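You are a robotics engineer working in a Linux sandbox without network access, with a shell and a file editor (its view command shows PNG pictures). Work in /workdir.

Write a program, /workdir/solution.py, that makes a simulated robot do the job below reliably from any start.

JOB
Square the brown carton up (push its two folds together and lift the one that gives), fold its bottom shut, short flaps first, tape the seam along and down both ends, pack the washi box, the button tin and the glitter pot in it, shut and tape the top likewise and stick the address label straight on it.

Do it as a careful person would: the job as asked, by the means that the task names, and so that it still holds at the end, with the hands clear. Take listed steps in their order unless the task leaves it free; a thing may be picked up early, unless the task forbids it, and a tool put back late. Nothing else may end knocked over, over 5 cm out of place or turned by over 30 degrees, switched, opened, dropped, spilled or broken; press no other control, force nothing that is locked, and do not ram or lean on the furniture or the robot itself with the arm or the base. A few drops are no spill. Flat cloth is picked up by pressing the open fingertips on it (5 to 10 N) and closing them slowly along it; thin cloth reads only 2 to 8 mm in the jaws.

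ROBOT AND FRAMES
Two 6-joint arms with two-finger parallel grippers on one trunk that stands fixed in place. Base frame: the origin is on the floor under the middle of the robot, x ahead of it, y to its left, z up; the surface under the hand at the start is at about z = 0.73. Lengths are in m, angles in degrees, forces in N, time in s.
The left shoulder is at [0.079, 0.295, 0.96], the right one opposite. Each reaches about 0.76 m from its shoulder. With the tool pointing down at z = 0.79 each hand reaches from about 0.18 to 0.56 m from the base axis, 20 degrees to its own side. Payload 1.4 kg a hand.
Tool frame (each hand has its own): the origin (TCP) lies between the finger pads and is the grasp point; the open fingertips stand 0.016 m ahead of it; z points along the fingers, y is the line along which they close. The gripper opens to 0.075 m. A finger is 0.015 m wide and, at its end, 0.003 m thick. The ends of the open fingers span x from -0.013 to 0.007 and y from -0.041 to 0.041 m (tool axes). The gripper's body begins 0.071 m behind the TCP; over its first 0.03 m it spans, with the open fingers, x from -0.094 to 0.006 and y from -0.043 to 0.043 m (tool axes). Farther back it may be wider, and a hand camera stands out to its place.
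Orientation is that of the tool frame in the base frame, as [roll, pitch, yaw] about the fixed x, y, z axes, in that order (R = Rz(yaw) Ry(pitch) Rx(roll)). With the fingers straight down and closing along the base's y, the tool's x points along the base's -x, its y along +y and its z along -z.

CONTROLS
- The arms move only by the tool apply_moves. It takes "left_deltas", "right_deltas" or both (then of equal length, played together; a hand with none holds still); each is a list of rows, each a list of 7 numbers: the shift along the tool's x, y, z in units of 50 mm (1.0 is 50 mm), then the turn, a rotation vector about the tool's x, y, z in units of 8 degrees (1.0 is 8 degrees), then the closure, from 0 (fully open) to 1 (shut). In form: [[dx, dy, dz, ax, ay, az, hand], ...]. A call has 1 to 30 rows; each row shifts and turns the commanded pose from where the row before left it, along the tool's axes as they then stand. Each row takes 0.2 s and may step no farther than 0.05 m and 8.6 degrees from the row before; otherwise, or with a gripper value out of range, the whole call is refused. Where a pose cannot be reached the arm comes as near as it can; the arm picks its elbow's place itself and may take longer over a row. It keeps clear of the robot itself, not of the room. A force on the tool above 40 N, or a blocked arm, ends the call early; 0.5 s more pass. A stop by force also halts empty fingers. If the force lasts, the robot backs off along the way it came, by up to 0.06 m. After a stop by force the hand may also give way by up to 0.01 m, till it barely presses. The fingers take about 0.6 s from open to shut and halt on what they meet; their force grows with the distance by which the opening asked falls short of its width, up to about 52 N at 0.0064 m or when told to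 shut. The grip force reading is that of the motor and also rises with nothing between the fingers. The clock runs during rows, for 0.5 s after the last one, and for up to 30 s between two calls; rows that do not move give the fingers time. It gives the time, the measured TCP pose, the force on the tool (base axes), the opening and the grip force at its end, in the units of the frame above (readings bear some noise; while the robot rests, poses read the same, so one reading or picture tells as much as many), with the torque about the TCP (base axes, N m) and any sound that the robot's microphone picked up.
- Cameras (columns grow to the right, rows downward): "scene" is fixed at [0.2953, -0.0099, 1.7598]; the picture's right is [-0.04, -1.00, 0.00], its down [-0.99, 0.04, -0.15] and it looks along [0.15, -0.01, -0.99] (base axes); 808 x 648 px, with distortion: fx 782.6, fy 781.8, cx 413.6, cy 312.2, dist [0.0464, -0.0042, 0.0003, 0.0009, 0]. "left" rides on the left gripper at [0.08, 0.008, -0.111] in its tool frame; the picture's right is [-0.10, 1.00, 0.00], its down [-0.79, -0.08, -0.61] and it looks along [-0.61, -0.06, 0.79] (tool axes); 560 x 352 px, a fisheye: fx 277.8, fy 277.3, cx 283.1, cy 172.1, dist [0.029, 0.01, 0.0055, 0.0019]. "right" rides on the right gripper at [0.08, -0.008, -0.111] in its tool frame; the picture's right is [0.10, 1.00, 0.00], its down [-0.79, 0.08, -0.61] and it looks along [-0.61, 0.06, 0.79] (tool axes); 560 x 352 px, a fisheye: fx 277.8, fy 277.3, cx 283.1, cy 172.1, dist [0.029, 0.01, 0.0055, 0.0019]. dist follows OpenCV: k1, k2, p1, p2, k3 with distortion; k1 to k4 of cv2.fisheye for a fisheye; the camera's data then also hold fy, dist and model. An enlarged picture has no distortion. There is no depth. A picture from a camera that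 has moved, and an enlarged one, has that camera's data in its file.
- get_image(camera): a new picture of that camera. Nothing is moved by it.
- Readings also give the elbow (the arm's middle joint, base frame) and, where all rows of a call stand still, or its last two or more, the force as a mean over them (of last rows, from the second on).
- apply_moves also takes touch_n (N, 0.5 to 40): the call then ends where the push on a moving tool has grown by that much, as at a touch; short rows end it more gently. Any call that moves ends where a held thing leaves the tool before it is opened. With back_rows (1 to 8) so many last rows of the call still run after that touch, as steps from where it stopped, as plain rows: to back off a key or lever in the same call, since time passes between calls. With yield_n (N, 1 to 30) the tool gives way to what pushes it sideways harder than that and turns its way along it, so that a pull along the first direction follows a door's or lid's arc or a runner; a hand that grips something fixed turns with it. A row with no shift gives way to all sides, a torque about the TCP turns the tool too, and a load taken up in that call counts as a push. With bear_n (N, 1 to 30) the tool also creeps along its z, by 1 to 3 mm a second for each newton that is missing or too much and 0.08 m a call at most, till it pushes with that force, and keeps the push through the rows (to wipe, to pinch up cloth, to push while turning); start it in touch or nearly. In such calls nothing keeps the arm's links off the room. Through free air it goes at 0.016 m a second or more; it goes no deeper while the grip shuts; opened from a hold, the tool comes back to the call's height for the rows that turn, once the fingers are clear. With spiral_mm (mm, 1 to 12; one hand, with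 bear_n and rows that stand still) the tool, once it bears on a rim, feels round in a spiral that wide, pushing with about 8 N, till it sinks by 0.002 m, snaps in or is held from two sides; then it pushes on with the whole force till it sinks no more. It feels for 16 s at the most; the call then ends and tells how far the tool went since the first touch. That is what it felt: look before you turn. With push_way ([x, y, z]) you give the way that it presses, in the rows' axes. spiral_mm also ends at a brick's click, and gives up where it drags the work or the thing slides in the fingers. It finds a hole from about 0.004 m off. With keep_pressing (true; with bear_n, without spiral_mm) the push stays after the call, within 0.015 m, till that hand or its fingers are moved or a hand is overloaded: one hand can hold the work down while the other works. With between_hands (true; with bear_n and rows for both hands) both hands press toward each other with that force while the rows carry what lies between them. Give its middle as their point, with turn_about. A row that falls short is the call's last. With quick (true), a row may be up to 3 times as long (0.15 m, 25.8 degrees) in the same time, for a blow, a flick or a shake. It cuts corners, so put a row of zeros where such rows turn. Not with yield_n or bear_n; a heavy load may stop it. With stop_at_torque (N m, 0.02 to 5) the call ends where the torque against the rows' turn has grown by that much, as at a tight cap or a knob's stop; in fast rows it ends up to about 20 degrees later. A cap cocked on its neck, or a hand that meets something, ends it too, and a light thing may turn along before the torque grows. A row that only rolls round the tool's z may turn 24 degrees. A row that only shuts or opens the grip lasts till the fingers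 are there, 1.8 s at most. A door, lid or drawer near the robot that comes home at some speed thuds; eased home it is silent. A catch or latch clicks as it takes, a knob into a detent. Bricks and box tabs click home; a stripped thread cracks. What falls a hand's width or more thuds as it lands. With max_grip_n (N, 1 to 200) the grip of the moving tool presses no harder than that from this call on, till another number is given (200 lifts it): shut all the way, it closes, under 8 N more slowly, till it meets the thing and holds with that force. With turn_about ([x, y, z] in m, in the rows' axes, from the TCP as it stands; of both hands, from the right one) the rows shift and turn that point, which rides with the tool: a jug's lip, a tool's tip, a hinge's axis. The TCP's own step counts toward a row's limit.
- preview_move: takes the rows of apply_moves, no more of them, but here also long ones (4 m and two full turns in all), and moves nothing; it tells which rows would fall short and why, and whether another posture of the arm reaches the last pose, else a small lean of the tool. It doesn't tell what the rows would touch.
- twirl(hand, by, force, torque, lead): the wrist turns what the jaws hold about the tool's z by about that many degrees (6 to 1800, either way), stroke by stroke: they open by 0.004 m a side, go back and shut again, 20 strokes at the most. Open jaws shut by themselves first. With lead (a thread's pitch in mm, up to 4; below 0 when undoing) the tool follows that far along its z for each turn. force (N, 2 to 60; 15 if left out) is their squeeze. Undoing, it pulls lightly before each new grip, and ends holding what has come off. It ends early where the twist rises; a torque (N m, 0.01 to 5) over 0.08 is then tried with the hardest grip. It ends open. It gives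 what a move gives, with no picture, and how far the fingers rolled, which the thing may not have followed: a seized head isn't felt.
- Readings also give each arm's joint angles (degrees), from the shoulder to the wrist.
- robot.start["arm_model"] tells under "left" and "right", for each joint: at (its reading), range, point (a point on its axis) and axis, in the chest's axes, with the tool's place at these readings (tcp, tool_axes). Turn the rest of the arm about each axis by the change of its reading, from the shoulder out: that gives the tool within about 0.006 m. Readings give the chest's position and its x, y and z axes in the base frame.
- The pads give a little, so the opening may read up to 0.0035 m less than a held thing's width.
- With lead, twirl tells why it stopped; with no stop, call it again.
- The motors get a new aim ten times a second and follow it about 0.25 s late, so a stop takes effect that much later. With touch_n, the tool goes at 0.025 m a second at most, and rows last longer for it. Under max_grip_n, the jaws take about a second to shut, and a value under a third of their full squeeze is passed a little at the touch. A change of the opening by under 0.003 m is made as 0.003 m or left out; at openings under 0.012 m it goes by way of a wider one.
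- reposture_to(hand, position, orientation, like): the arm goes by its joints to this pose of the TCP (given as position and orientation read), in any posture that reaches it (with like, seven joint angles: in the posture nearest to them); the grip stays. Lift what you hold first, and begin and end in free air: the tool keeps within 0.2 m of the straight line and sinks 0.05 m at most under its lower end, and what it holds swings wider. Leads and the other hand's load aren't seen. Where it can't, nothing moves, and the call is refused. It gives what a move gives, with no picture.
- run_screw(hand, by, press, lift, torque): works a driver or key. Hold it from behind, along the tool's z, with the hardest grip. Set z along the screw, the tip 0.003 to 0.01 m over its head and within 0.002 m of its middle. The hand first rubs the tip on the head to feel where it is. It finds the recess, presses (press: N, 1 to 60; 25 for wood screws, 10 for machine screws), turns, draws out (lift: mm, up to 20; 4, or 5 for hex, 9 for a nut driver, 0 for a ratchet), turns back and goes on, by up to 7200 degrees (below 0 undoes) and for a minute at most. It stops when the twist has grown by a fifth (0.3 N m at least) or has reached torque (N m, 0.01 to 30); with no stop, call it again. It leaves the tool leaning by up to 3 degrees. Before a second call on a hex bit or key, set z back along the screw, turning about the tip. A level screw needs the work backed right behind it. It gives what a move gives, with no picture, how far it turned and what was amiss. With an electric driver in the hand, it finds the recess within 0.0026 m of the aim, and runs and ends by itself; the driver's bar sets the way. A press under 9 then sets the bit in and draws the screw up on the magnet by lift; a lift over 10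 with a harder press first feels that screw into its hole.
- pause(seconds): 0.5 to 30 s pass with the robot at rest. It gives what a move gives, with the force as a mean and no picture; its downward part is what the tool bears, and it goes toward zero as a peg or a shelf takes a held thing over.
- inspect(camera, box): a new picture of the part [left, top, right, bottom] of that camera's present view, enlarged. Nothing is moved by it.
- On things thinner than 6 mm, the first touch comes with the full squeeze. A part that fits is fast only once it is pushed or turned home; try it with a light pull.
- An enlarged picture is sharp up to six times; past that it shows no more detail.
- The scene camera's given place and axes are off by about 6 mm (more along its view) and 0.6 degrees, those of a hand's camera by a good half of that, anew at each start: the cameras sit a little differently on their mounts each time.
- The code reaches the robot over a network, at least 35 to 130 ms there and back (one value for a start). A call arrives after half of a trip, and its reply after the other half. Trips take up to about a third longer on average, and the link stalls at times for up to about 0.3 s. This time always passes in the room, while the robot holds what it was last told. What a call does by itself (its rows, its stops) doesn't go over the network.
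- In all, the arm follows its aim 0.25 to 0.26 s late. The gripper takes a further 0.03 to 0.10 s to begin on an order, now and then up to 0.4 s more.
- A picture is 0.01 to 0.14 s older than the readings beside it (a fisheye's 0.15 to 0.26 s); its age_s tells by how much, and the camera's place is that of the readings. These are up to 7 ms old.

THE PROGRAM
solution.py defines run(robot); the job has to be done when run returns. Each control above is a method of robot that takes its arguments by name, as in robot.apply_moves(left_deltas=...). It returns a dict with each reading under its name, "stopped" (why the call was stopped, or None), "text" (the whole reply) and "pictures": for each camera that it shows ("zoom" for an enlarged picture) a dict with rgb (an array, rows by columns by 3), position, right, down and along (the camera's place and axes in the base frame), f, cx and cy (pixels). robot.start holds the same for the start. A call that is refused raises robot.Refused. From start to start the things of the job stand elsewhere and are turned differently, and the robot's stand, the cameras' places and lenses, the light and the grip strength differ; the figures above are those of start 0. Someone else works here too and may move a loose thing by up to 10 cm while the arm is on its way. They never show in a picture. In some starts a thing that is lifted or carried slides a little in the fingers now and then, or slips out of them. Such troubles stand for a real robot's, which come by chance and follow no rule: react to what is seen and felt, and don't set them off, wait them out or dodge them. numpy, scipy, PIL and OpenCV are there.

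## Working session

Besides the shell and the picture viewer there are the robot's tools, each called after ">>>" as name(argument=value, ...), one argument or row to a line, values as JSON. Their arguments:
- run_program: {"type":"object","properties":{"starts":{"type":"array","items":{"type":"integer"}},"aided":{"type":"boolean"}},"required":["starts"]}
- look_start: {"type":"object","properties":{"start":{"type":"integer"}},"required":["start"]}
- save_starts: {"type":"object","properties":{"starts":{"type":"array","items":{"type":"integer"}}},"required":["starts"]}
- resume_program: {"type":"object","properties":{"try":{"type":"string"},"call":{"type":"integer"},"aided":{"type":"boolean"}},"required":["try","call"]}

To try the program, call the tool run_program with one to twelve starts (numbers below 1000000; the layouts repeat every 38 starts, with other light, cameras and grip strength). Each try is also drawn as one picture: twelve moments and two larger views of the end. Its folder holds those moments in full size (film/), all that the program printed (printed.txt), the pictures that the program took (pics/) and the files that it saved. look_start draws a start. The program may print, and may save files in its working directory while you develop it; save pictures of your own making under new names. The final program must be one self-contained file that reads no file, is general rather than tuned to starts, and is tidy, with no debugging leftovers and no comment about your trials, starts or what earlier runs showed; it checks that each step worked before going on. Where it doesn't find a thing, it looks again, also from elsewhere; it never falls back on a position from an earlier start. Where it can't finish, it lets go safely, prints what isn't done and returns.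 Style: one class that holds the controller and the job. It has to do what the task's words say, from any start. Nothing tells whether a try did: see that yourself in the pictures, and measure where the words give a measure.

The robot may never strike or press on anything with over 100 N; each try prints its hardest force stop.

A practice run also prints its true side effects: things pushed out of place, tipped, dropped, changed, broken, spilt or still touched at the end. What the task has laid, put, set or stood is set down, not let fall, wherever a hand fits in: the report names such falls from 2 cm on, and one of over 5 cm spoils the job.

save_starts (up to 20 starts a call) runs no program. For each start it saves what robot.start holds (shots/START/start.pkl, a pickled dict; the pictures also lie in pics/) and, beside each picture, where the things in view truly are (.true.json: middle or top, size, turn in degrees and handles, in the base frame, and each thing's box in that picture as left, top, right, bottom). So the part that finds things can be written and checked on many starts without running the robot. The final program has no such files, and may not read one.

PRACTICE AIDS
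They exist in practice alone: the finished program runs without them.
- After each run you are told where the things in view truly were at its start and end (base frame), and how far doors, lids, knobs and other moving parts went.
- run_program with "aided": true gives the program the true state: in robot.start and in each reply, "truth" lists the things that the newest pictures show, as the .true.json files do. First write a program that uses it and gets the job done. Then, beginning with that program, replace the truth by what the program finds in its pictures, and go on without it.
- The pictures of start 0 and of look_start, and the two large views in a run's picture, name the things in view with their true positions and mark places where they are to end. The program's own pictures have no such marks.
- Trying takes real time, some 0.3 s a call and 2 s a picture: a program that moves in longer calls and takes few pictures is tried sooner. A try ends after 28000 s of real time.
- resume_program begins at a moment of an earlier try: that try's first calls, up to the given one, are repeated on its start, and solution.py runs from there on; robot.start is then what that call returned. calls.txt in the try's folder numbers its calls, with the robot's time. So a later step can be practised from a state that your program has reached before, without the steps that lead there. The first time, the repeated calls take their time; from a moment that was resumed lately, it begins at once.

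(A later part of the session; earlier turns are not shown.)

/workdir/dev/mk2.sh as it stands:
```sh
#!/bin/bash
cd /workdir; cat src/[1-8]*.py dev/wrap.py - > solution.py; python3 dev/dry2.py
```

>>> run_program(
  starts=[184,185,186,187,188,189,190,191,192,193,194,195],
)

```text
start 184: the program ran to its end; ended at 434 s after 267 calls; force stops 7, the hardest at 47 N; side effects: none; picture: runs/132_start184/film.png
truly, at the start (base frame, m): brown carton middle [0.434, -0.145, 0.732], turned -90.0 degrees; washi box middle [0.524, 0.319, 0.75], turned -168.0 degrees; brown carton inside top [0.391, -0.145, 0.813], turned -90.0 degrees; button tin middle [0.589, 0.249, 0.752], turned -155.0 degrees; glitter pot middle [0.503, 0.225, 0.761], turned -165.0 degrees; address label middle [0.577, 0.124, 0.811], turned -165.0 degrees; brown carton left bottom flap middle [0.349, -0.115, 0.738], turned to 0.0 degrees (shut 90.0, open 0.0); brown carton front bottom flap middle [0.345, -0.145, 0.732], turned to 0.0 degrees (shut 90.0, open 0.0); brown carton left wall middle [0.434, -0.115, 0.738], turned to 2.0 degrees (shut 90.0, open 0.0); brown carton back bottom flap middle [0.345, -0.305, 0.741], turned to 0.0 degrees (shut 90.0, open 0.0); brown carton back wall middle [0.434, -0.305, 0.741], turned to 178.0 degrees (shut 90.0, open 0.0); brown carton left top flap middle [0.518, -0.115, 0.738], turned to 0.0 degrees (shut 90.0, open 0.0); brown carton front top flap middle [0.522, -0.145, 0.732], turned to 0.0 degrees (shut 90.0, open 0.0); label feeder middle [0.584, 0.099, 0.773], turned -165.0 degrees; card mat middle [0.558, 0.193, 0.733], turned -165.0 degrees; brown carton back top flap middle [0.522, -0.305, 0.741], turned to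 0.0 degrees (shut 90.0, open 0.0)
truly, at the end (base frame, m): brown carton middle [0.44, -0.245, 0.859], turned -2.0 degrees; washi box middle [0.524, 0.319, 0.75], turned -168.0 degrees; brown carton inside top [0.442, -0.163, 0.901], turned -2.0 degrees; button tin middle [0.589, 0.249, 0.752], turned -155.0 degrees; glitter pot middle [0.503, 0.225, 0.761], turned -165.0 degrees; address label middle [0.577, 0.124, 0.811], turned -165.0 degrees; brown carton back bottom flap middle [0.446, -0.094, 0.945], turned to 19.0 degrees (shut 90.0, open 0.0)
truly, parts that move: brown carton left bottom flap turns from 90 (shut) to 0 (open) degrees: 0 at the start, 0 to 135.5 on the way, 81.6 at the end; brown carton front bottom flap turns from 90 (shut) to 0 (open) degrees: 0 at the start, -0.4 to 28.8 on the way, 12.2 at the end; brown carton left wall turns from 90 (shut) to 0 (open) degrees: 2 at the start, 2 to 135 on the way, 89.2 at the end; brown carton back bottom flap turns from 90 (shut) to 0 (open) degrees: 0 at the start, -20.6 to 41.1 on the way, 19 at the end; brown carton back wall turns from 90 (shut) to 0 (open) degrees: 178 at the start, 45 to 178 on the way, 90.8 at the end; brown carton left top flap turns from 90 (shut) to 0 (open) degrees: 0 at the start, 0 to 0 on the way, 0 at the end; brown carton front top flap turns from 90 (shut) to 0 (open) degrees: 0 at the start, -8.7 to 1.1 on the way, -0.9 at the end; brown carton back top flap turns from 90 (shut) to 0 (open) degrees: 0 at the start, 0 to 15.1 on the way, 5.2 at the end
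Stopped because folding the long flaps did not work. Not done: close bottom, turn carton over, pack goods, close top, stick label, put gun back

start 185: the program ran to its end; ended at 1450 s after 738 calls; force stops 0; side effects: none; picture: runs/132_start185/film.png
truly, at the start (base frame, m): brown carton middle [0.482, -0.089, 0.732], turned -76.0 degrees; washi box middle [0.673, 0.278, 0.75], turned 117.0 degrees; brown carton inside top [0.441, -0.099, 0.813], turned -76.0 degrees; button tin middle [0.622, 0.196, 0.752], turned 130.0 degrees; glitter pot middle [0.577, 0.274, 0.761], turned 120.0 degrees; address label middle [0.498, 0.177, 0.811], turned 120.0 degrees; label feeder middle [0.476, 0.164, 0.773], turned 120.0 degrees; brown carton left bottom flap middle [0.392, -0.081, 0.738], turned to 0.0 degrees (shut 90.0, open 0.0); brown carton front bottom flap middle [0.396, -0.111, 0.732], turned to 0.0 degrees (shut 90.0, open 0.0); brown carton left wall middle [0.474, -0.06, 0.738], turned to 2.0 degrees (shut 90.0, open 0.0); brown carton back bottom flap middle [0.436, -0.266, 0.741], turned to 0.0 degrees (shut 90.0, open 0.0); card mat middle [0.561, 0.213, 0.733], turned 120.0 degrees; brown carton back wall middle [0.522, -0.244, 0.741], turned to 178.0 degrees (shut 90.0, open 0.0); brown carton left top flap middle [0.556, -0.038, 0.738], turned to 0.0 degrees (shut 90.0, open 0.0); brown carton front top flap middle [0.568, -0.067, 0.732], turned to 0.0 degrees (shut 90.0, open 0.0); brown carton back top flap middle [0.608, -0.221, 0.741], turned to 0.0 degrees (shut 90.0, open 0.0)
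truly, at the end (base frame, m): brown carton middle [0.546, -0.176, 0.78], turned -97.0 degrees; washi box middle [0.497, -0.149, 0.751], turned -96.0 degrees; brown carton inside top [0.464, -0.167, 0.738], turned -97.0 degrees; address label middle [0.439, -0.156, 0.83], turned -175.0 degrees; label feeder middle [0.476, 0.163, 0.773], turned 120.0 degrees; card mat middle [0.561, 0.212, 0.733], turned 120.0 degrees
truly, parts that move: brown carton left bottom flap turns from 90 (shut) to 0 (open) degrees: 0 at the start, 0 to 156.4 on the way, 89.7 at the end; brown carton front bottom flap turns from 90 (shut) to 0 (open) degrees: 0 at the start, -3.3 to 90.4 on the way, 90 at the end; brown carton left wall turns from 90 (shut) to 0 (open) degrees: 2 at the start, 2 to 135 on the way, 87.8 at the end; brown carton back bottom flap turns from 90 (shut) to 0 (open) degrees: 0 at the start, -16.5 to 90.4 on the way, 90 at the end; brown carton back wall turns from 90 (shut) to 0 (open) degrees: 178 at the start, 45 to 178 on the way, 92.2 at the end; brown carton left top flap turns from 90 (shut) to 0 (open) degrees: 0 at the start, 0 to 112.9 on the way, 89.9 at the end; brown carton front top flap turns from 90 (shut) to 0 (open) degrees: 0 at the start, -1.4 to 90.3 on the way, 90.2 at the end; brown carton back top flap turns from 90 (shut) to 0 (open) degrees: 0 at the start, -5.3 to 90.3 on the way, 90.2 at the end
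The label lies askew.

start 186: the program ran to its end; ended at 1760 s after 955 calls; force stops 3, the hardest at 49 N; side effects: none; picture: runs/132_start186/film.png
truly, at the start (base frame, m): brown carton middle [0.463, -0.236, 0.732], turned -88.0 degrees; washi box middle [0.615, 0.149, 0.75], turned 87.0 degrees; brown carton inside top [0.421, -0.238, 0.813], turned -88.0 degrees; button tin middle [0.53, 0.104, 0.752], turned 100.0 degrees; glitter pot middle [0.53, 0.194, 0.761], turned 90.0 degrees; address label middle [0.413, 0.15, 0.811], turned 90.0 degrees; label feeder middle [0.387, 0.15, 0.773], turned 90.0 degrees; brown carton left bottom flap middle [0.377, -0.209, 0.738], turned to 0.0 degrees (shut 90.0, open 0.0); brown carton front bottom flap middle [0.375, -0.239, 0.732], turned to 0.0 degrees (shut 90.0, open 0.0); brown carton left wall middle [0.462, -0.206, 0.738], turned to 2.0 degrees (shut 90.0, open 0.0); card mat middle [0.485, 0.149, 0.733], turned 90.0 degrees; brown carton left top flap middle [0.547, -0.203, 0.738], turned to 0.0 degrees (shut 90.0, open 0.0); brown carton back bottom flap middle [0.38, -0.399, 0.741], turned to 0.0 degrees (shut 90.0, open 0.0); brown carton front top flap middle [0.552, -0.233, 0.732], turned to 0.0 degrees (shut 90.0, open 0.0); brown carton back wall middle [0.469, -0.396, 0.741], turned to 178.0 degrees (shut 90.0, open 0.0); brown carton back top flap middle [0.558, -0.393, 0.741], turned to 0.0 degrees (shut 90.0, open 0.0)
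truly, at the end (base frame, m): brown carton middle [0.513, -0.099, 0.78], turned -58.0 degrees; washi box middle [0.448, -0.1, 0.751], turned -65.0 degrees; address label middle [0.431, -0.171, 0.831], turned 33.0 degrees; label feeder middle [0.387, 0.15, 0.773], turned 90.0 degrees; card mat middle [0.485, 0.149, 0.733], turned 90.0 degrees; brown carton left wall middle [0.386, -0.05, 0.78], turned to 88.1 degrees (shut 90.0, open 0.0)
truly, parts that move: brown carton left bottom flap turns from 90 (shut) to 0 (open) degrees: 0 at the start, 0 to 165.5 on the way, 89.7 at the end; brown carton front bottom flap turns from 90 (shut) to 0 (open) degrees: 0 at the start, -3 to 90.6 on the way, 90 at the end; brown carton left wall turns from 90 (shut) to 0 (open) degrees: 2 at the start, 2 to 135 on the way, 88.1 at the end; brown carton left top flap turns from 90 (shut) to 0 (open) degrees: 0 at the start, -9.5 to 117.8 on the way, 89.8 at the end; brown carton back bottom flap turns from 90 (shut) to 0 (open) degrees: 0 at the start, -16.2 to 90.4 on the way, 90 at the end; brown carton front top flap turns from 90 (shut) to 0 (open) degrees: 0 at the start, -7 to 90.3 on the way, 90.1 at the end; brown carton back wall turns from 90 (shut) to 0 (open) degrees: 178 at the start, 45 to 178 on the way, 91.9 at the end; brown carton back top flap turns from 90 (shut) to 0 (open) degrees: 0 at the start, -7.1 to 90.3 on the way, 90.1 at the end

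start 187: the program ran to its end; ended at 1437 s after 758 calls; force stops 0; side effects: none; picture: runs/132_start187/film.png
truly, at the start (base frame, m): brown carton middle [0.433, -0.107, 0.732], turned -63.0 degrees; washi box middle [0.671, 0.209, 0.75], turned 91.0 degrees; brown carton inside top [0.396, -0.126, 0.813], turned -63.0 degrees; button tin middle [0.59, 0.157, 0.752], turned 104.0 degrees; glitter pot middle [0.583, 0.247, 0.761], turned 94.0 degrees; address label middle [0.47, 0.194, 0.811], turned 94.0 degrees; label feeder middle [0.444, 0.192, 0.773], turned 94.0 degrees; brown carton left bottom flap middle [0.344, -0.118, 0.738], turned to 0.0 degrees (shut 90.0, open 0.0); brown carton front bottom flap middle [0.354, -0.147, 0.732], turned to 0.0 degrees (shut 90.0, open 0.0); brown carton left wall middle [0.42, -0.08, 0.738], turned to 2.0 degrees (shut 90.0, open 0.0); card mat middle [0.541, 0.199, 0.733], turned 94.0 degrees; brown carton left top flap middle [0.496, -0.042, 0.738], turned to 0.0 degrees (shut 90.0, open 0.0); brown carton back bottom flap middle [0.426, -0.29, 0.741], turned to 0.0 degrees (shut 90.0, open 0.0); brown carton front top flap middle [0.513, -0.067, 0.732], turned to 0.0 degrees (shut 90.0, open 0.0); brown carton back wall middle [0.505, -0.25, 0.741], turned to 178.0 degrees (shut 90.0, open 0.0); brown carton back top flap middle [0.585, -0.21, 0.741], turned to 0.0 degrees (shut 90.0, open 0.0)
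truly, at the end (base frame, m): brown carton middle [0.504, -0.093, 0.78], turned -39.0 degrees; washi box middle [0.45, -0.117, 0.751], turned -41.0 degrees; brown carton inside top [0.453, -0.156, 0.738], turned -39.0 degrees; address label middle [0.442, -0.189, 0.831], turned 51.0 degrees; label feeder middle [0.444, 0.192, 0.773], turned 94.0 degrees; card mat middle [0.541, 0.199, 0.733], turned 94.0 degrees
truly, parts that move: brown carton left bottom flap turns from 90 (shut) to 0 (open) degrees: 0 at the start, 0 to 158 on the way, 89.7 at the end; brown carton front bottom flap turns from 90 (shut) to 0 (open) degrees: 0 at the start, -1.6 to 90.5 on the way, 90 at the end; brown carton left wall turns from 90 (shut) to 0 (open) degrees: 2 at the start, 2 to 135 on the way, 87.9 at the end; brown carton left top flap turns from 90 (shut) to 0 (open) degrees: 0 at the start, 0 to 114.9 on the way, 89.9 at the end; brown carton back bottom flap turns from 90 (shut) to 0 (open) degrees: 0 at the start, -13.5 to 90.4 on the way, 90 at the end; brown carton front top flap turns from 90 (shut) to 0 (open) degrees: 0 at the start, -1.5 to 90.3 on the way, 90.2 at the end; brown carton back wall turns from 90 (shut) to 0 (open) degrees: 178 at the start, 45 to 178 on the way, 92.1 at the end; brown carton back top flap turns from 90 (shut) to 0 (open) degrees: 0 at the start, -5.3 to 90.3 on the way, 90.2 at the end

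start 188: the program ran to its end; ended at 1600 s after 868 calls; force stops 0; side effects: none; picture: runs/132_start188/film.png
truly, at the start (base frame, m): washi box middle [0.34, 0.211, 0.75], turned -95.0 degrees; brown carton inside top [0.392, -0.038, 0.813], turned -89.0 degrees; button tin middle [0.427, 0.253, 0.752], turned -82.0 degrees; glitter pot middle [0.424, 0.163, 0.761], turned -92.0 degrees; address label middle [0.542, 0.204, 0.811], turned -92.0 degrees; brown carton left bottom flap middle [0.349, -0.008, 0.738], turned to 0.0 degrees (shut 90.0, open 0.0); brown carton front bottom flap middle [0.345, -0.038, 0.732], turned to 0.0 degrees (shut 90.0, open 0.0); brown carton left wall middle [0.434, -0.007, 0.738], turned to 2.0 degrees (shut 90.0, open 0.0); brown carton back bottom flap middle [0.347, -0.198, 0.741], turned to 0.0 degrees (shut 90.0, open 0.0); brown carton back wall middle [0.436, -0.197, 0.741], turned to 178.0 degrees (shut 90.0, open 0.0); brown carton left top flap middle [0.519, -0.006, 0.738], turned to 0.0 degrees (shut 90.0, open 0.0); brown carton front top flap middle [0.523, -0.036, 0.732], turned to 0.0 degrees (shut 90.0, open 0.0); card mat middle [0.47, 0.206, 0.733], turned -92.0 degrees; brown carton back top flap middle [0.525, -0.196, 0.741], turned to 0.0 degrees (shut 90.0, open 0.0); label feeder middle [0.568, 0.203, 0.773], turned -92.0 degrees; carton leaflet middle [0.696, -0.146, 0.863], turned -84.0 degrees
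truly, at the end (base frame, m): brown carton middle [0.506, -0.106, 0.78], turned -65.0 degrees; glitter pot middle [0.396, -0.143, 0.761], turned 9.0 degrees; address label middle [0.393, -0.159, 0.83], turned -156.0 degrees; card mat middle [0.47, 0.206, 0.733], turned -92.0 degrees; label feeder middle [0.569, 0.203, 0.773], turned -92.0 degrees; brown carton left wall middle [0.386, -0.041, 0.78], turned to 87.8 degrees (shut 90.0, open 0.0)
truly, parts that move: brown carton left bottom flap turns from 90 (shut) to 0 (open) degrees: 0 at the start, 0 to 155.7 on the way, 89.7 at the end; brown carton front bottom flap turns from 90 (shut) to 0 (open) degrees: 0 at the start, -3.7 to 90.4 on the way, 90 at the end; brown carton left wall turns from 90 (shut) to 0 (open) degrees: 2 at the start, 2 to 135 on the way, 87.8 at the end; brown carton back bottom flap turns from 90 (shut) to 0 (open) degrees: 0 at the start, -19.9 to 90.3 on the way, 90 at the end; brown carton back wall turns from 90 (shut) to 0 (open) degrees: 178 at the start, 45 to 178 on the way, 92.2 at the end; brown carton left top flap turns from 90 (shut) to 0 (open) degrees: 0 at the start, -1.4 to 113.1 on the way, 89.9 at the end; brown carton front top flap turns from 90 (shut) to 0 (open) degrees: 0 at the start, -7.1 to 90.3 on the way, 90.2 at the end; brown carton back top flap turns from 90 (shut) to 0 (open) degrees: 0 at the start, -3.6 to 90.3 on the way, 90.2 at the end

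start 189: the program ran to its end; ended at 165 s after 115 calls; force stops 0; side effects: none; picture: runs/132_start189/film.png
truly, at the start (base frame, m): brown carton middle [0.388, -0.04, 0.732], turned -112.0 degrees; washi box middle [0.453, 0.176, 0.75], turned -15.0 degrees; brown carton inside top [0.349, -0.025, 0.813], turned -112.0 degrees; button tin middle [0.426, 0.269, 0.752], turned -2.0 degrees; glitter pot middle [0.514, 0.251, 0.761], turned -12.0 degrees; address label middle [0.493, 0.374, 0.811], turned -12.0 degrees; card mat middle [0.479, 0.304, 0.733], turned -12.0 degrees; brown carton left bottom flap middle [0.32, 0.019, 0.738], turned to 0.0 degrees (shut 90.0, open 0.0); brown carton front bottom flap middle [0.305, -0.007, 0.732], turned to 0.0 degrees (shut 90.0, open 0.0); label feeder middle [0.498, 0.4, 0.773], turned -12.0 degrees; brown carton left wall middle [0.399, -0.013, 0.738], turned to 2.0 degrees (shut 90.0, open 0.0); brown carton back bottom flap middle [0.246, -0.156, 0.741], turned to 0.0 degrees (shut 90.0, open 0.0); brown carton back wall middle [0.328, -0.189, 0.741], turned to 178.0 degrees (shut 90.0, open 0.0); brown carton right bottom flap middle [0.238, -0.185, 0.735], turned to -0.0 degrees (shut 90.0, open 0.0); brown carton right wall middle [0.317, -0.217, 0.735], turned to 2.0 degrees (shut 90.0, open 0.0); brown carton left top flap middle [0.478, -0.044, 0.738], turned to 0.0 degrees (shut 90.0, open 0.0)
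truly, at the end (base frame, m): brown carton middle [0.388, -0.04, 0.732], turned -112.0 degrees; washi box middle [0.453, 0.176, 0.75], turned -15.0 degrees; brown carton inside top [0.349, -0.025, 0.813], turned -112.0 degrees; button tin middle [0.426, 0.269, 0.752], turned -2.0 degrees; glitter pot middle [0.514, 0.251, 0.761], turned -12.0 degrees; address label middle [0.493, 0.374, 0.811], turned -12.0 degrees; label feeder middle [0.498, 0.4, 0.773], turned -12.0 degrees; card mat middle [0.479, 0.304, 0.733], turned -12.0 degrees; brown carton left bottom flap middle [0.32, 0.019, 0.738], turned to 0.0 degrees (shut 90.0, open 0.0); brown carton front bottom flap middle [0.305, -0.007, 0.732], turned to 0.0 degrees (shut 90.0, open 0.0)
truly, parts that move: brown carton left bottom flap turns from 90 (shut) to 0 (open) degrees: 0 at the start, 0 to 0 on the way, 0 at the end; brown carton front bottom flap turns from 90 (shut) to 0 (open) degrees: 0 at the start, 0 to 0 on the way, 0 at the end; brown carton left wall turns from 90 (shut) to 0 (open) degrees: 2 at the start, 2 to 2 on the way, 2 at the end; brown carton back bottom flap turns from 90 (shut) to 0 (open) degrees: 0 at the start, 0 to 0 on the way, 0 at the end; brown carton back wall turns from 90 (shut) to 0 (open) degrees: 178 at the start, 178 to 178 on the way, 178 at the end; brown carton right bottom flap turns from 90 (shut) to 0 (open) degrees: -0 at the start, -0 to -0 on the way, -0 at the end; brown carton right wall turns from 90 (shut) to 0 (open) degrees: 2 at the start, 2 to 2 on the way, 2 at the end; brown carton left top flap turns from 90 (shut) to 0 (open) degrees: 0 at the start, 0 to 0 on the way, 0 at the end
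Stopped because squaring the carton did not work. Not done: open carton, close bottom, turn carton over, pack goods, close top, stick label, put gun back

start 190: the program ran to its end; ended at 1396 s after 742 calls; force stops 0; side effects: none; picture: runs/132_start190/film.png
truly, at the start (base frame, m): washi box middle [0.386, 0.161, 0.75], turned -55.0 degrees; brown carton inside top [0.43, -0.075, 0.813], turned -83.0 degrees; button tin middle [0.425, 0.249, 0.752], turned -42.0 degrees; glitter pot middle [0.481, 0.178, 0.761], turned -52.0 degrees; address label middle [0.546, 0.285, 0.811], turned -52.0 degrees; brown carton left bottom flap middle [0.384, -0.05, 0.738], turned to 0.0 degrees (shut 90.0, open 0.0); brown carton front bottom flap middle [0.384, -0.081, 0.732], turned to 0.0 degrees (shut 90.0, open 0.0); brown carton left wall middle [0.468, -0.039, 0.738], turned to 2.0 degrees (shut 90.0, open 0.0); brown carton back bottom flap middle [0.404, -0.239, 0.741], turned to 0.0 degrees (shut 90.0, open 0.0); brown carton back wall middle [0.493, -0.228, 0.741], turned to 178.0 degrees (shut 90.0, open 0.0); card mat middle [0.489, 0.241, 0.733], turned -52.0 degrees; brown carton left top flap middle [0.553, -0.029, 0.738], turned to 0.0 degrees (shut 90.0, open 0.0); brown carton front top flap middle [0.56, -0.058, 0.732], turned to 0.0 degrees (shut 90.0, open 0.0); label feeder middle [0.566, 0.301, 0.773], turned -52.0 degrees; brown carton back top flap middle [0.581, -0.217, 0.741], turned to 0.0 degrees (shut 90.0, open 0.0)
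truly, at the end (base frame, m): brown carton middle [0.524, -0.103, 0.78], turned -58.0 degrees; brown carton inside top [0.455, -0.146, 0.738], turned -58.0 degrees; glitter pot middle [0.419, -0.15, 0.761], turned -39.0 degrees; address label middle [0.425, -0.167, 0.83], turned -147.0 degrees; card mat middle [0.489, 0.241, 0.733], turned -52.0 degrees; label feeder middle [0.567, 0.302, 0.773], turned -52.0 degrees
truly, parts that move: brown carton left bottom flap turns from 90 (shut) to 0 (open) degrees: 0 at the start, 0 to 147.7 on the way, 89.7 at the end; brown carton front bottom flap turns from 90 (shut) to 0 (open) degrees: 0 at the start, -1.7 to 90.3 on the way, 90 at the end; brown carton left wall turns from 90 (shut) to 0 (open) degrees: 2 at the start, 2 to 135 on the way, 89.3 at the end; brown carton back bottom flap turns from 90 (shut) to 0 (open) degrees: 0 at the start, -12.6 to 90.3 on the way, 90 at the end; brown carton back wall turns from 90 (shut) to 0 (open) degrees: 178 at the start, 45 to 178 on the way, 90.7 at the end; brown carton left top flap turns from 90 (shut) to 0 (open) degrees: 0 at the start, 0 to 127.8 on the way, 89.9 at the end; brown carton front top flap turns from 90 (shut) to 0 (open) degrees: 0 at the start, -6.2 to 90.3 on the way, 90.2 at the end; brown carton back top flap turns from 90 (shut) to 0 (open) degrees: 0 at the start, -4.4 to 90.3 on the way, 90.2 at the end

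start 191: the program ran to its end; ended at 1424 s after 744 calls; force stops 0; side effects: none; picture: runs/132_start191/film.png
truly, at the start (base frame, m): brown carton middle [0.34, -0.097, 0.732], turned -87.0 degrees; washi box middle [0.506, 0.155, 0.75], turned 65.0 degrees; brown carton inside top [0.298, -0.1, 0.813], turned -87.0 degrees; button tin middle [0.411, 0.145, 0.752], turned 78.0 degrees; glitter pot middle [0.444, 0.228, 0.761], turned 68.0 degrees; address label middle [0.319, 0.23, 0.811], turned 68.0 degrees; label feeder middle [0.295, 0.24, 0.773], turned 68.0 degrees; brown carton left bottom flap middle [0.253, -0.072, 0.738], turned to 0.0 degrees (shut 90.0, open 0.0); brown carton left wall middle [0.338, -0.067, 0.738], turned to 2.0 degrees (shut 90.0, open 0.0); brown carton front bottom flap middle [0.251, -0.103, 0.732], turned to 0.0 degrees (shut 90.0, open 0.0); card mat middle [0.386, 0.203, 0.733], turned 68.0 degrees; brown carton left top flap middle [0.423, -0.062, 0.738], turned to 0.0 degrees (shut 90.0, open 0.0); brown carton front top flap middle [0.429, -0.092, 0.732], turned to 0.0 degrees (shut 90.0, open 0.0); brown carton back bottom flap middle [0.261, -0.262, 0.741], turned to 0.0 degrees (shut 90.0, open 0.0); brown carton back wall middle [0.35, -0.257, 0.741], turned to 178.0 degrees (shut 90.0, open 0.0); brown carton right bottom flap middle [0.267, -0.292, 0.735], turned to -0.0 degrees (shut 90.0, open 0.0)
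truly, at the end (base frame, m): brown carton middle [0.517, -0.165, 0.78], turned -103.0 degrees; glitter pot middle [0.405, -0.135, 0.759], turned 7.0 degrees; address label middle [0.395, -0.155, 0.83], turned -14.0 degrees; label feeder middle [0.295, 0.24, 0.773], turned 68.0 degrees; card mat middle [0.386, 0.203, 0.733], turned 68.0 degrees
truly, parts that move: brown carton left bottom flap turns from 90 (shut) to 0 (open) degrees: 0 at the start, 0 to 152.7 on the way, 89.7 at the end; brown carton left wall turns from 90 (shut) to 0 (open) degrees: 2 at the start, 2 to 135 on the way, 87.7 at the end; brown carton front bottom flap turns from 90 (shut) to 0 (open) degrees: 0 at the start, -1.5 to 90.4 on the way, 90 at the end; brown carton left top flap turns from 90 (shut) to 0 (open) degrees: 0 at the start, -0.8 to 113.3 on the way, 89.9 at the end; brown carton front top flap turns from 90 (shut) to 0 (open) degrees: 0 at the start, -1.4 to 90.3 on the way, 90.2 at the end; brown carton back bottom flap turns from 90 (shut) to 0 (open) degrees: 0 at the start, -19.4 to 90.3 on the way, 90 at the end; brown carton back wall turns from 90 (shut) to 0 (open) degrees: 178 at the start, 45 to 178 on the way, 92.3 at the end; brown carton right bottom flap turns from 90 (shut) to 0 (open) degrees: -0 at the start, -0 to 144.3 on the way, 89.7 at the end

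start 192: the program ran to its end; ended at 1489 s after 774 calls; force stops 0; side effects: none; picture: runs/132_start192/film.png
truly, at the start (base frame, m): washi box middle [0.45, 0.092, 0.75], turned -80.0 degrees; brown carton inside top [0.459, -0.191, 0.813], turned -79.0 degrees; button tin middle [0.523, 0.155, 0.752], turned -67.0 degrees; glitter pot middle [0.543, 0.067, 0.761], turned -77.0 degrees; address label middle [0.647, 0.137, 0.811], turned -77.0 degrees; brown carton left bottom flap middle [0.411, -0.169, 0.738], turned to 0.0 degrees (shut 90.0, open 0.0); brown carton front bottom flap middle [0.413, -0.2, 0.732], turned to 0.0 degrees (shut 90.0, open 0.0); brown carton left wall middle [0.494, -0.153, 0.738], turned to 2.0 degrees (shut 90.0, open 0.0); brown carton back bottom flap middle [0.444, -0.357, 0.741], turned to 0.0 degrees (shut 90.0, open 0.0); brown carton left top flap middle [0.578, -0.136, 0.738], turned to 0.0 degrees (shut 90.0, open 0.0); brown carton front top flap middle [0.587, -0.165, 0.732], turned to 0.0 degrees (shut 90.0, open 0.0); brown carton back wall middle [0.531, -0.339, 0.741], turned to 178.0 degrees (shut 90.0, open 0.0); card mat middle [0.577, 0.121, 0.733], turned -77.0 degrees
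truly, at the end (base frame, m): brown carton middle [0.546, -0.108, 0.78], turned -58.0 degrees; brown carton inside top [0.477, -0.151, 0.738], turned -58.0 degrees; glitter pot middle [0.448, -0.163, 0.759], turned -161.0 degrees; address label middle [0.451, -0.179, 0.83], turned -150.0 degrees; card mat middle [0.577, 0.121, 0.733], turned -77.0 degrees
truly, parts that move: brown carton left bottom flap turns from 90 (shut) to 0 (open) degrees: 0 at the start, 0 to 156 on the way, 89.7 at the end; brown carton front bottom flap turns from 90 (shut) to 0 (open) degrees: 0 at the start, -1.5 to 90.4 on the way, 90 at the end; brown carton left wall turns from 90 (shut) to 0 (open) degrees: 2 at the start, 2 to 135 on the way, 87.9 at the end; brown carton back bottom flap turns from 90 (shut) to 0 (open) degrees: 0 at the start, -20.5 to 90.3 on the way, 90 at the end; brown carton left top flap turns from 90 (shut) to 0 (open) degrees: 0 at the start, -1.5 to 113 on the way, 89.9 at the end; brown carton front top flap turns from 90 (shut) to 0 (open) degrees: 0 at the start, -4.7 to 90.3 on the way, 90.2 at the end; brown carton back wall turns from 90 (shut) to 0 (open) degrees: 178 at the start, 45 to 178 on the way, 92.1 at the end; brown carton back top flap turns from 90 (shut) to 0 (open) degrees: 0 at the start, -4.2 to 90.3 on the way, 90.2 at the end

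start 193: the program ran to its end; ended at 1769 s after 925 calls; force stops 2, the hardest at 48 N; side effects: none; picture: runs/132_start193/film.png
truly, at the start (base frame, m): brown carton middle [0.478, -0.199, 0.732], turned -78.0 degrees; washi box middle [0.681, 0.235, 0.75], turned 132.0 degrees; brown carton inside top [0.437, -0.208, 0.813], turned -78.0 degrees; button tin middle [0.653, 0.143, 0.752], turned 145.0 degrees; glitter pot middle [0.589, 0.206, 0.761], turned 135.0 degrees; address label middle [0.539, 0.091, 0.811], turned 135.0 degrees; brown carton left bottom flap middle [0.388, -0.188, 0.738], turned to 0.0 degrees (shut 90.0, open 0.0); brown carton front bottom flap middle [0.391, -0.218, 0.732], turned to 0.0 degrees (shut 90.0, open 0.0); brown carton left wall middle [0.471, -0.17, 0.738], turned to 2.0 degrees (shut 90.0, open 0.0); brown carton back bottom flap middle [0.425, -0.375, 0.741], turned to 0.0 degrees (shut 90.0, open 0.0); brown carton left top flap middle [0.554, -0.152, 0.738], turned to 0.0 degrees (shut 90.0, open 0.0); label feeder middle [0.521, 0.073, 0.773], turned 135.0 degrees; brown carton front top flap middle [0.565, -0.18, 0.732], turned to 0.0 degrees (shut 90.0, open 0.0); brown carton back wall middle [0.512, -0.356, 0.741], turned to 178.0 degrees (shut 90.0, open 0.0); brown carton back top flap middle [0.599, -0.337, 0.741], turned to 0.0 degrees (shut 90.0, open 0.0); card mat middle [0.59, 0.143, 0.733], turned 135.0 degrees
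truly, at the end (base frame, m): brown carton middle [0.563, -0.172, 0.78], turned -72.0 degrees; washi box middle [0.508, -0.224, 0.776], turned 90.0 degrees; address label middle [0.449, -0.217, 0.83], turned -163.0 degrees; label feeder middle [0.521, 0.074, 0.773], turned 135.0 degrees
truly, parts that move: brown carton left bottom flap turns from 90 (shut) to 0 (open) degrees: 0 at the start, 0 to 159.5 on the way, 92.3 at the end; brown carton front bottom flap turns from 90 (shut) to 0 (open) degrees: 0 at the start, -2.6 to 90.5 on the way, 90 at the end; brown carton left wall turns from 90 (shut) to 0 (open) degrees: 2 at the start, 2 to 135 on the way, 87.8 at the end; brown carton back bottom flap turns from 90 (shut) to 0 (open) degrees: 0 at the start, -20.2 to 90.4 on the way, 90 at the end; brown carton left top flap turns from 90 (shut) to 0 (open) degrees: 0 at the start, 0 to 130.5 on the way, 89.9 at the end; brown carton front top flap turns from 90 (shut) to 0 (open) degrees: 0 at the start, -3.4 to 90.3 on the way, 90.2 at the end; brown carton back wall turns from 90 (shut) to 0 (open) degrees: 178 at the start, 45 to 178 on the way, 92.2 at the end; brown carton back top flap turns from 90 (shut) to 0 (open) degrees: 0 at the start, -10.9 to 90.3 on the way, 90.2 at the end

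start 194: the program ran to its end; ended at 1749 s after 902 calls; force stops 1, the hardest at 41 N; side effects: none; picture: runs/132_start194/film.png
truly, at the start (base frame, m): brown carton middle [0.491, -0.227, 0.732], turned -67.0 degrees; washi box middle [0.673, 0.046, 0.75], turned 78.0 degrees; brown carton inside top [0.452, -0.243, 0.813], turned -67.0 degrees; button tin middle [0.582, 0.015, 0.752], turned 91.0 degrees; glitter pot middle [0.596, 0.104, 0.761], turned 81.0 degrees; address label middle [0.474, 0.078, 0.811], turned 81.0 degrees; brown carton left bottom flap middle [0.401, -0.232, 0.738], turned to 0.0 degrees (shut 90.0, open 0.0); label feeder middle [0.448, 0.082, 0.773], turned 81.0 degrees; brown carton front bottom flap middle [0.409, -0.262, 0.732], turned to 0.0 degrees (shut 90.0, open 0.0); brown carton left wall middle [0.479, -0.199, 0.738], turned to 2.0 degrees (shut 90.0, open 0.0); brown carton back bottom flap middle [0.471, -0.409, 0.741], turned to 0.0 degrees (shut 90.0, open 0.0); brown carton left top flap middle [0.557, -0.166, 0.738], turned to 0.0 degrees (shut 90.0, open 0.0); brown carton front top flap middle [0.573, -0.192, 0.732], turned to 0.0 degrees (shut 90.0, open 0.0); card mat middle [0.545, 0.067, 0.733], turned 81.0 degrees; brown carton back wall middle [0.553, -0.374, 0.741], turned to 178.0 degrees (shut 90.0, open 0.0); brown carton back top flap middle [0.635, -0.34, 0.741], turned to 0.0 degrees (shut 90.0, open 0.0)
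truly, at the end (base frame, m): brown carton middle [0.532, -0.166, 0.78], turned -60.0 degrees; washi box middle [0.49, -0.182, 0.751], turned -71.0 degrees; brown carton inside top [0.461, -0.207, 0.738], turned -60.0 degrees; address label middle [0.43, -0.205, 0.831], turned 30.0 degrees; label feeder middle [0.448, 0.082, 0.773], turned 81.0 degrees
truly, parts that move: brown carton left bottom flap turns from 90 (shut) to 0 (open) degrees: 0 at the start, 0 to 137.3 on the way, 89.7 at the end; brown carton front bottom flap turns from 90 (shut) to 0 (open) degrees: 0 at the start, -0.6 to 90.3 on the way, 90 at the end; brown carton left wall turns from 90 (shut) to 0 (open) degrees: 2 at the start, 2 to 135 on the way, 90.3 at the end; brown carton back bottom flap turns from 90 (shut) to 0 (open) degrees: 0 at the start, -22 to 90.3 on the way, 90 at the end; brown carton left top flap turns from 90 (shut) to 0 (open) degrees: 0 at the start, 0 to 109.5 on the way, 89.8 at the end; brown carton front top flap turns from 90 (shut) to 0 (open) degrees: 0 at the start, -2.8 to 90.3 on the way, 90.1 at the end; brown carton back wall turns from 90 (shut) to 0 (open) degrees: 178 at the start, 45 to 178 on the way, 89.7 at the end; brown carton back top flap turns from 90 (shut) to 0 (open) degrees: 0 at the start, -1.4 to 90.3 on the way, 90.1 at the end

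start 195: the program ran to its end; ended at 1538 s after 813 calls; force stops 0; side effects: none; picture: runs/132_start195/film.png
truly, at the start (base frame, m): brown carton middle [0.417, -0.164, 0.732], turned -106.0 degrees; washi box middle [0.311, 0.07, 0.75], turned -56.0 degrees; brown carton inside top [0.377, -0.153, 0.813], turned -106.0 degrees; button tin middle [0.353, 0.157, 0.752], turned -43.0 degrees; glitter pot middle [0.406, 0.084, 0.761], turned -53.0 degrees; address label middle [0.473, 0.19, 0.811], turned -53.0 degrees; card mat middle [0.416, 0.147, 0.733], turned -53.0 degrees; label feeder middle [0.494, 0.206, 0.773], turned -53.0 degrees; brown carton left bottom flap middle [0.343, -0.112, 0.738], turned to 0.0 degrees (shut 90.0, open 0.0); brown carton front bottom flap middle [0.332, -0.14, 0.732], turned to 0.0 degrees (shut 90.0, open 0.0); brown carton left wall middle [0.425, -0.135, 0.738], turned to 2.0 degrees (shut 90.0, open 0.0); brown carton back bottom flap middle [0.288, -0.294, 0.741], turned to 0.0 degrees (shut 90.0, open 0.0); brown carton back wall middle [0.374, -0.318, 0.741], turned to 178.0 degrees (shut 90.0, open 0.0); brown carton left top flap middle [0.507, -0.158, 0.738], turned to 0.0 degrees (shut 90.0, open 0.0); brown carton front top flap middle [0.503, -0.188, 0.732], turned to 0.0 degrees (shut 90.0, open 0.0); brown carton back top flap middle [0.459, -0.342, 0.741], turned to 0.0 degrees (shut 90.0, open 0.0)
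truly, at the end (base frame, m): brown carton middle [0.507, -0.131, 0.78], turned -63.0 degrees; washi box middle [0.447, -0.132, 0.751], turned -59.0 degrees; brown carton inside top [0.434, -0.168, 0.738], turned -63.0 degrees; button tin middle [0.483, -0.219, 0.753], turned -97.0 degrees; glitter pot middle [0.408, -0.175, 0.758], turned -93.0 degrees; address label middle [0.405, -0.184, 0.83], turned -153.0 degrees; label feeder middle [0.494, 0.206, 0.773], turned -53.0 degrees; card mat middle [0.416, 0.147, 0.733], turned -53.0 degrees
truly, parts that move: brown carton left bottom flap turns from 90 (shut) to 0 (open) degrees: 0 at the start, 0 to 150.1 on the way, 89.7 at the end; brown carton front bottom flap turns from 90 (shut) to 0 (open) degrees: 0 at the start, -2.6 to 90.4 on the way, 90 at the end; brown carton left wall turns from 90 (shut) to 0 (open) degrees: 2 at the start, 2 to 135 on the way, 87.8 at the end; brown carton back bottom flap turns from 90 (shut) to 0 (open) degrees: 0 at the start, -17.5 to 90.4 on the way, 90 at the end; brown carton back wall turns from 90 (shut) to 0 (open) degrees: 178 at the start, 45 to 178 on the way, 92.2 at the end; brown carton left top flap turns from 90 (shut) to 0 (open) degrees: 0 at the start, 0 to 114.3 on the way, 89.9 at the end; brown carton front top flap turns from 90 (shut) to 0 (open) degrees: 0 at the start, -7.3 to 90.3 on the way, 90.2 at the end; brown carton back top flap turns from 90 (shut) to 0 (open) degrees: 0 at the start, -5.4 to 90.3 on the way, 90.2 at the end
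```

```bash
cd /workdir && ls runs/132_start189/ runs/132_start189/pics | head -60; cat dev/mont.py; cat runs/132_start189/calls.txt | cut -c1-150 | sed -n 1,60p
```

```text
runs/132_start189/:
calls.txt
film
film.png
pics
printed.txt
solution.py

runs/132_start189/pics:
000_left.json
000_left.png
000_right.json
000_right.png
000_scene.json
000_scene.png
002_scene.json
002_scene.png
003_zoom.json
003_zoom.png
004_zoom.json
004_zoom.png
005_zoom.json
005_zoom.png
007_zoom.json
007_zoom.png
010_zoom.json
010_zoom.png
014_zoom.json
014_zoom.png
016_zoom.json
016_zoom.png
019_zoom.json
019_zoom.png
020_zoom.json
020_zoom.png
021_zoom.json
021_zoom.png
022_zoom.json
022_zoom.png
027_right.json
027_right.png
032_right.json
032_right.png
037_right.json
037_right.png
043_right.json
043_right.png
060_right.json
060_right.png
063_zoom.json
063_zoom.png
074_zoom.json
074_zoom.png
085_zoom.json
085_zoom.png
096_zoom.json
096_zoom.png
107_zoom.json
107_zoom.png
118_zoom.json
import sys,glob,os
from PIL import Image, ImageDraw
# usage: mont.py run pattern [cols] [width]
def last(): return sorted(glob.glob('/workdir/runs/*'),key=lambda p:int(os.path.basename(p).split('_')[0]))[-1]
run=sys.argv[1]
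run=last() if run=='L' else glob.glob(f'/workdir/runs/{run}*')[0]
fs=[]
for p in sys.argv[2].split(','): fs+=sorted(glob.glob(f'{run}/{p}'))
cols=int(sys.argv[3]) if len(sys.argv)>3 else 2
w=int(sys.argv[4]) if len(sys.argv)>4 else 700
if len(sys.argv)>5: fs=eval('fs['+sys.argv[5]+']')
ims=[Image.open(f).convert('RGB') for f in fs]
ims=[i.resize((w,int(i.height*w/i.width)),Image.LANCZOS) for i in ims]
rows=[ims[i:i+cols] for i in range(0,len(ims),cols)]
H=sum(max(i.height for i in r) for r in rows)
W=Image.new('RGB',(w*cols,H));y=0;k=0
for r in rows:
    for j,i in enumerate(r):
        W.paste(i,(j*w,y));ImageDraw.Draw(W).text((j*w+3,y+3),os.path.basename(fs[k]),fill=(255,255,0));k+=1
    y+=max(i.height for i in r)
W.save('/workdir/tmp/m.png');print(run,len(fs),W.size)
1 4.9 s apply_moves
2 5.0 s get_image
3 5.1 s inspect
4 5.4 s inspect
5 5.6 s inspect
6 9.0 s apply_moves
7 9.0 s inspect
8 10.4 s apply_moves
9 10.5 s inspect
10 13.4 s apply_moves
11 17.4 s apply_moves
12 17.5 s inspect
13 18.7 s apply_moves
14 18.8 s inspect
15 22.9 s apply_moves
16 22.9 s inspect
17 23.2 s inspect
18 23.6 s inspect
19 23.8 s inspect
20 27.9 s apply_moves
21 28.7 s apply_moves
22 29.7 s pause
23 29.8 s get_image
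24 31.6 s apply_moves
25 34.2 s apply_moves
26 35.3 s pause
27 35.4 s get_image
28 39.7 s apply_moves
29 40.5 s apply_moves
30 41.6 s pause
31 41.6 s get_image
32 43.4 s apply_moves
33 44.2 s apply_moves
34 45.4 s apply_moves
35 46.1 s apply_moves
36 46.2 s get_image
37 49.2 s apply_moves
38 50.4 s apply_moves
39 51.8 s apply_moves
40 53.6 s apply_moves
41 54.4 s apply_moves
42 56.2 s apply_moves
43 57.5 s apply_moves
44 58.7 s apply_moves
45 60.1 s apply_moves
46 60.9 s apply_moves
47 61.7 s apply_moves
48 62.5 s apply_moves
49 63.6 s pause
50 63.6 s get_image
51 68.5 s apply_moves
52 68.5 s inspect
53 72.3 s apply_moves
54 73.9 s apply_moves
55 74.9 s apply_moves
56 75.9 s apply_moves
57 76.9 s apply_moves
58 80.5 s apply_moves
59 81.3 s reposture_to
60 82.1 s reposture_to
```

View /workdir/runs/132_start189/film.png

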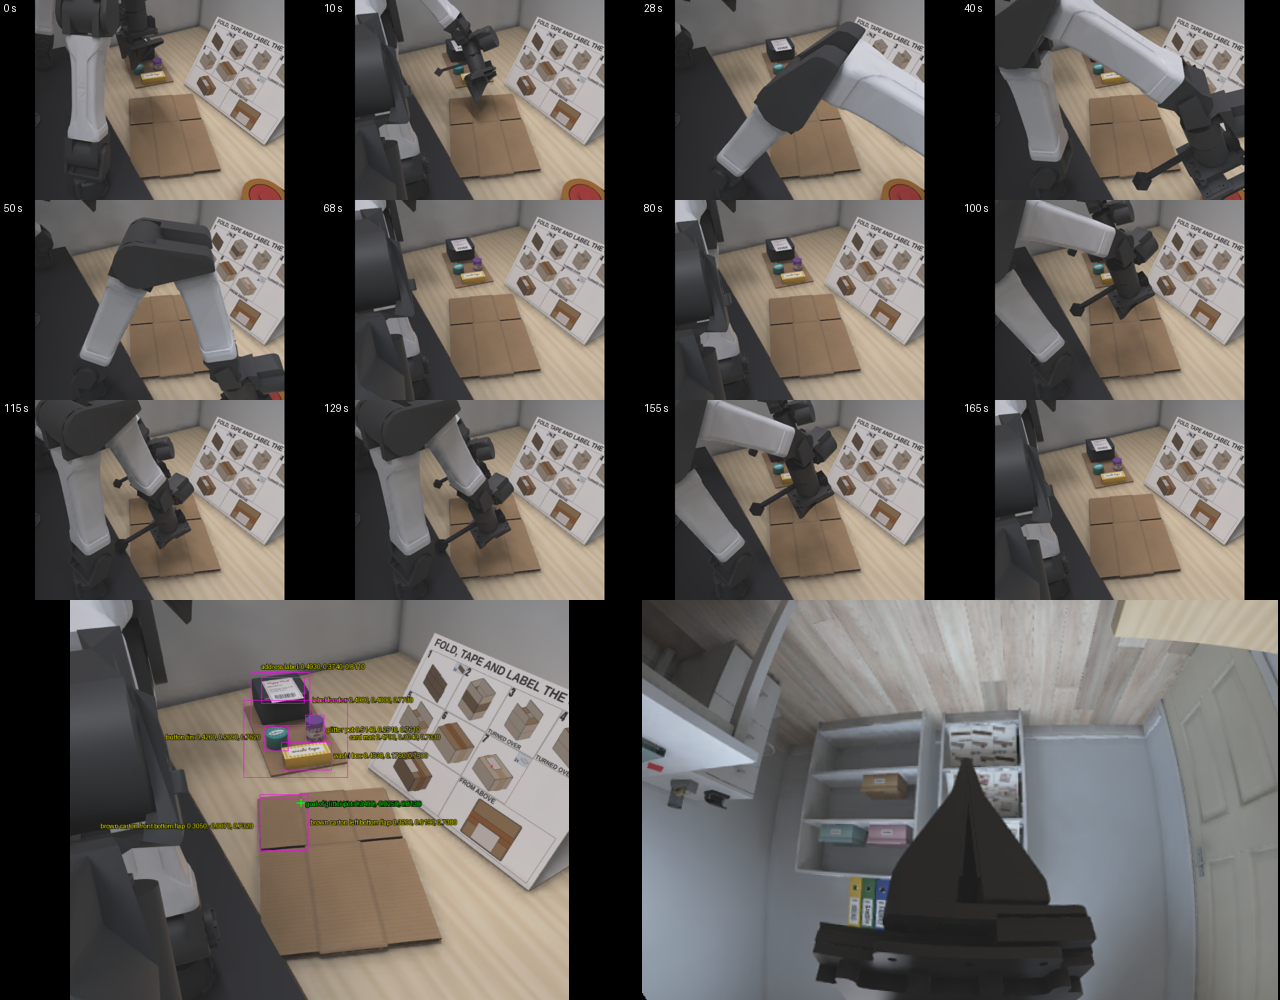

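```bash
cd /workdir && export OMP_NUM_THREADS=1 && cp solution.py tmp/final_132.py && printf 'def run(robot):\n    b=Dev(robot);b.go("prepare","open_carton","fold")\n' | dev/mk2.sh | tail -1; cat dev/lg2 dev/sm dev/fl
```

```text
dry ok 69 calls 143 s
#!/bin/bash
# dev/lg2 RUN FROM TO [width]
cd /workdir; sed 's/\[ */[/g; s/  */ /g; s/-999/?/g; s/^ //' runs/$1/log.txt | awk -v a=$2 -v b=$3 '$1~/^[0-9]+$/{p=($1>=a&&$1<=b)} p' | cut -c1-${4:-125}
#!/bin/bash
# summary of a run's log: dev/sm 076_start13 [pattern]
cd /workdir; sed 's/\[ */[/g; s/  */ /g; s/-999/?/g; s/array//g; s/np.float64//g' runs/$1/log.txt | grep -E "${2:-^ (carton|trouble|held|eye|gun|taped|thing|packed|recover|draw|label|LABEL)|stopped|out of|leant}" | grep -v "recover:" | cut -c1-${3:-170}
#!/bin/bash
# compact log: dev/fl RUN FROM TO  (lag and force of each hand, flap angles of the upper end)
cd /workdir; python3 - "$@" <<'P'
import sys,re
run,a,b=sys.argv[1],int(sys.argv[2]),int(sys.argv[3]);on=False;cur=None;line='';lev=sys.argv[4] if len(sys.argv)>4 else 'B'
for l in open(f'runs/{run}/log.txt'):
    l=re.sub(r'\[ +','[',re.sub(r' +',' ',l)).strip()
    m=re.match(r'(\d+) ',l)
    if m: on=a<=int(m.group(1))<=b
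    if not on: continue
    m=re.match(r'(\d+) \d+ (\S+) (\w) (\[.*?\]) e (\[.*?\]) \[.*?\] F (\[.*?\]) o (\d+) m (-?\d+)(.*)',l)
    w=re.match(r'wall (\S+) B \[(.*?)\] T \[(.*?)\] \[(.*?)\] (\S+) (\S+)',l)
    if m:
        if m.group(1)!=cur: line and print(line);line=f'{m.group(1)} {m.group(2)[-7:]}';cur=m.group(1)
        q=re.search(r'up to (\d+)',m.group(9))
        line+=f' {m.group(3)} e{m.group(5)} F{m.group(6)}'+(f' m{m.group(8)}' if int(m.group(8))<5 else '')+(' L'+q.group(1) if q and m.group(3)=='r' else ' STOP' if 'stopped' in m.group(9) else '')
    elif w: line+=f" | {w.group(2+(lev=='T'))} {w.group(4).replace('0.','')} {w.group(5)[:-2]}"
    elif l.startswith(('carton','trouble')):
        line and print(line);line=l[:70];cur=None
        if l.startswith('carton'): lev=l[7]
print(line)
P
```

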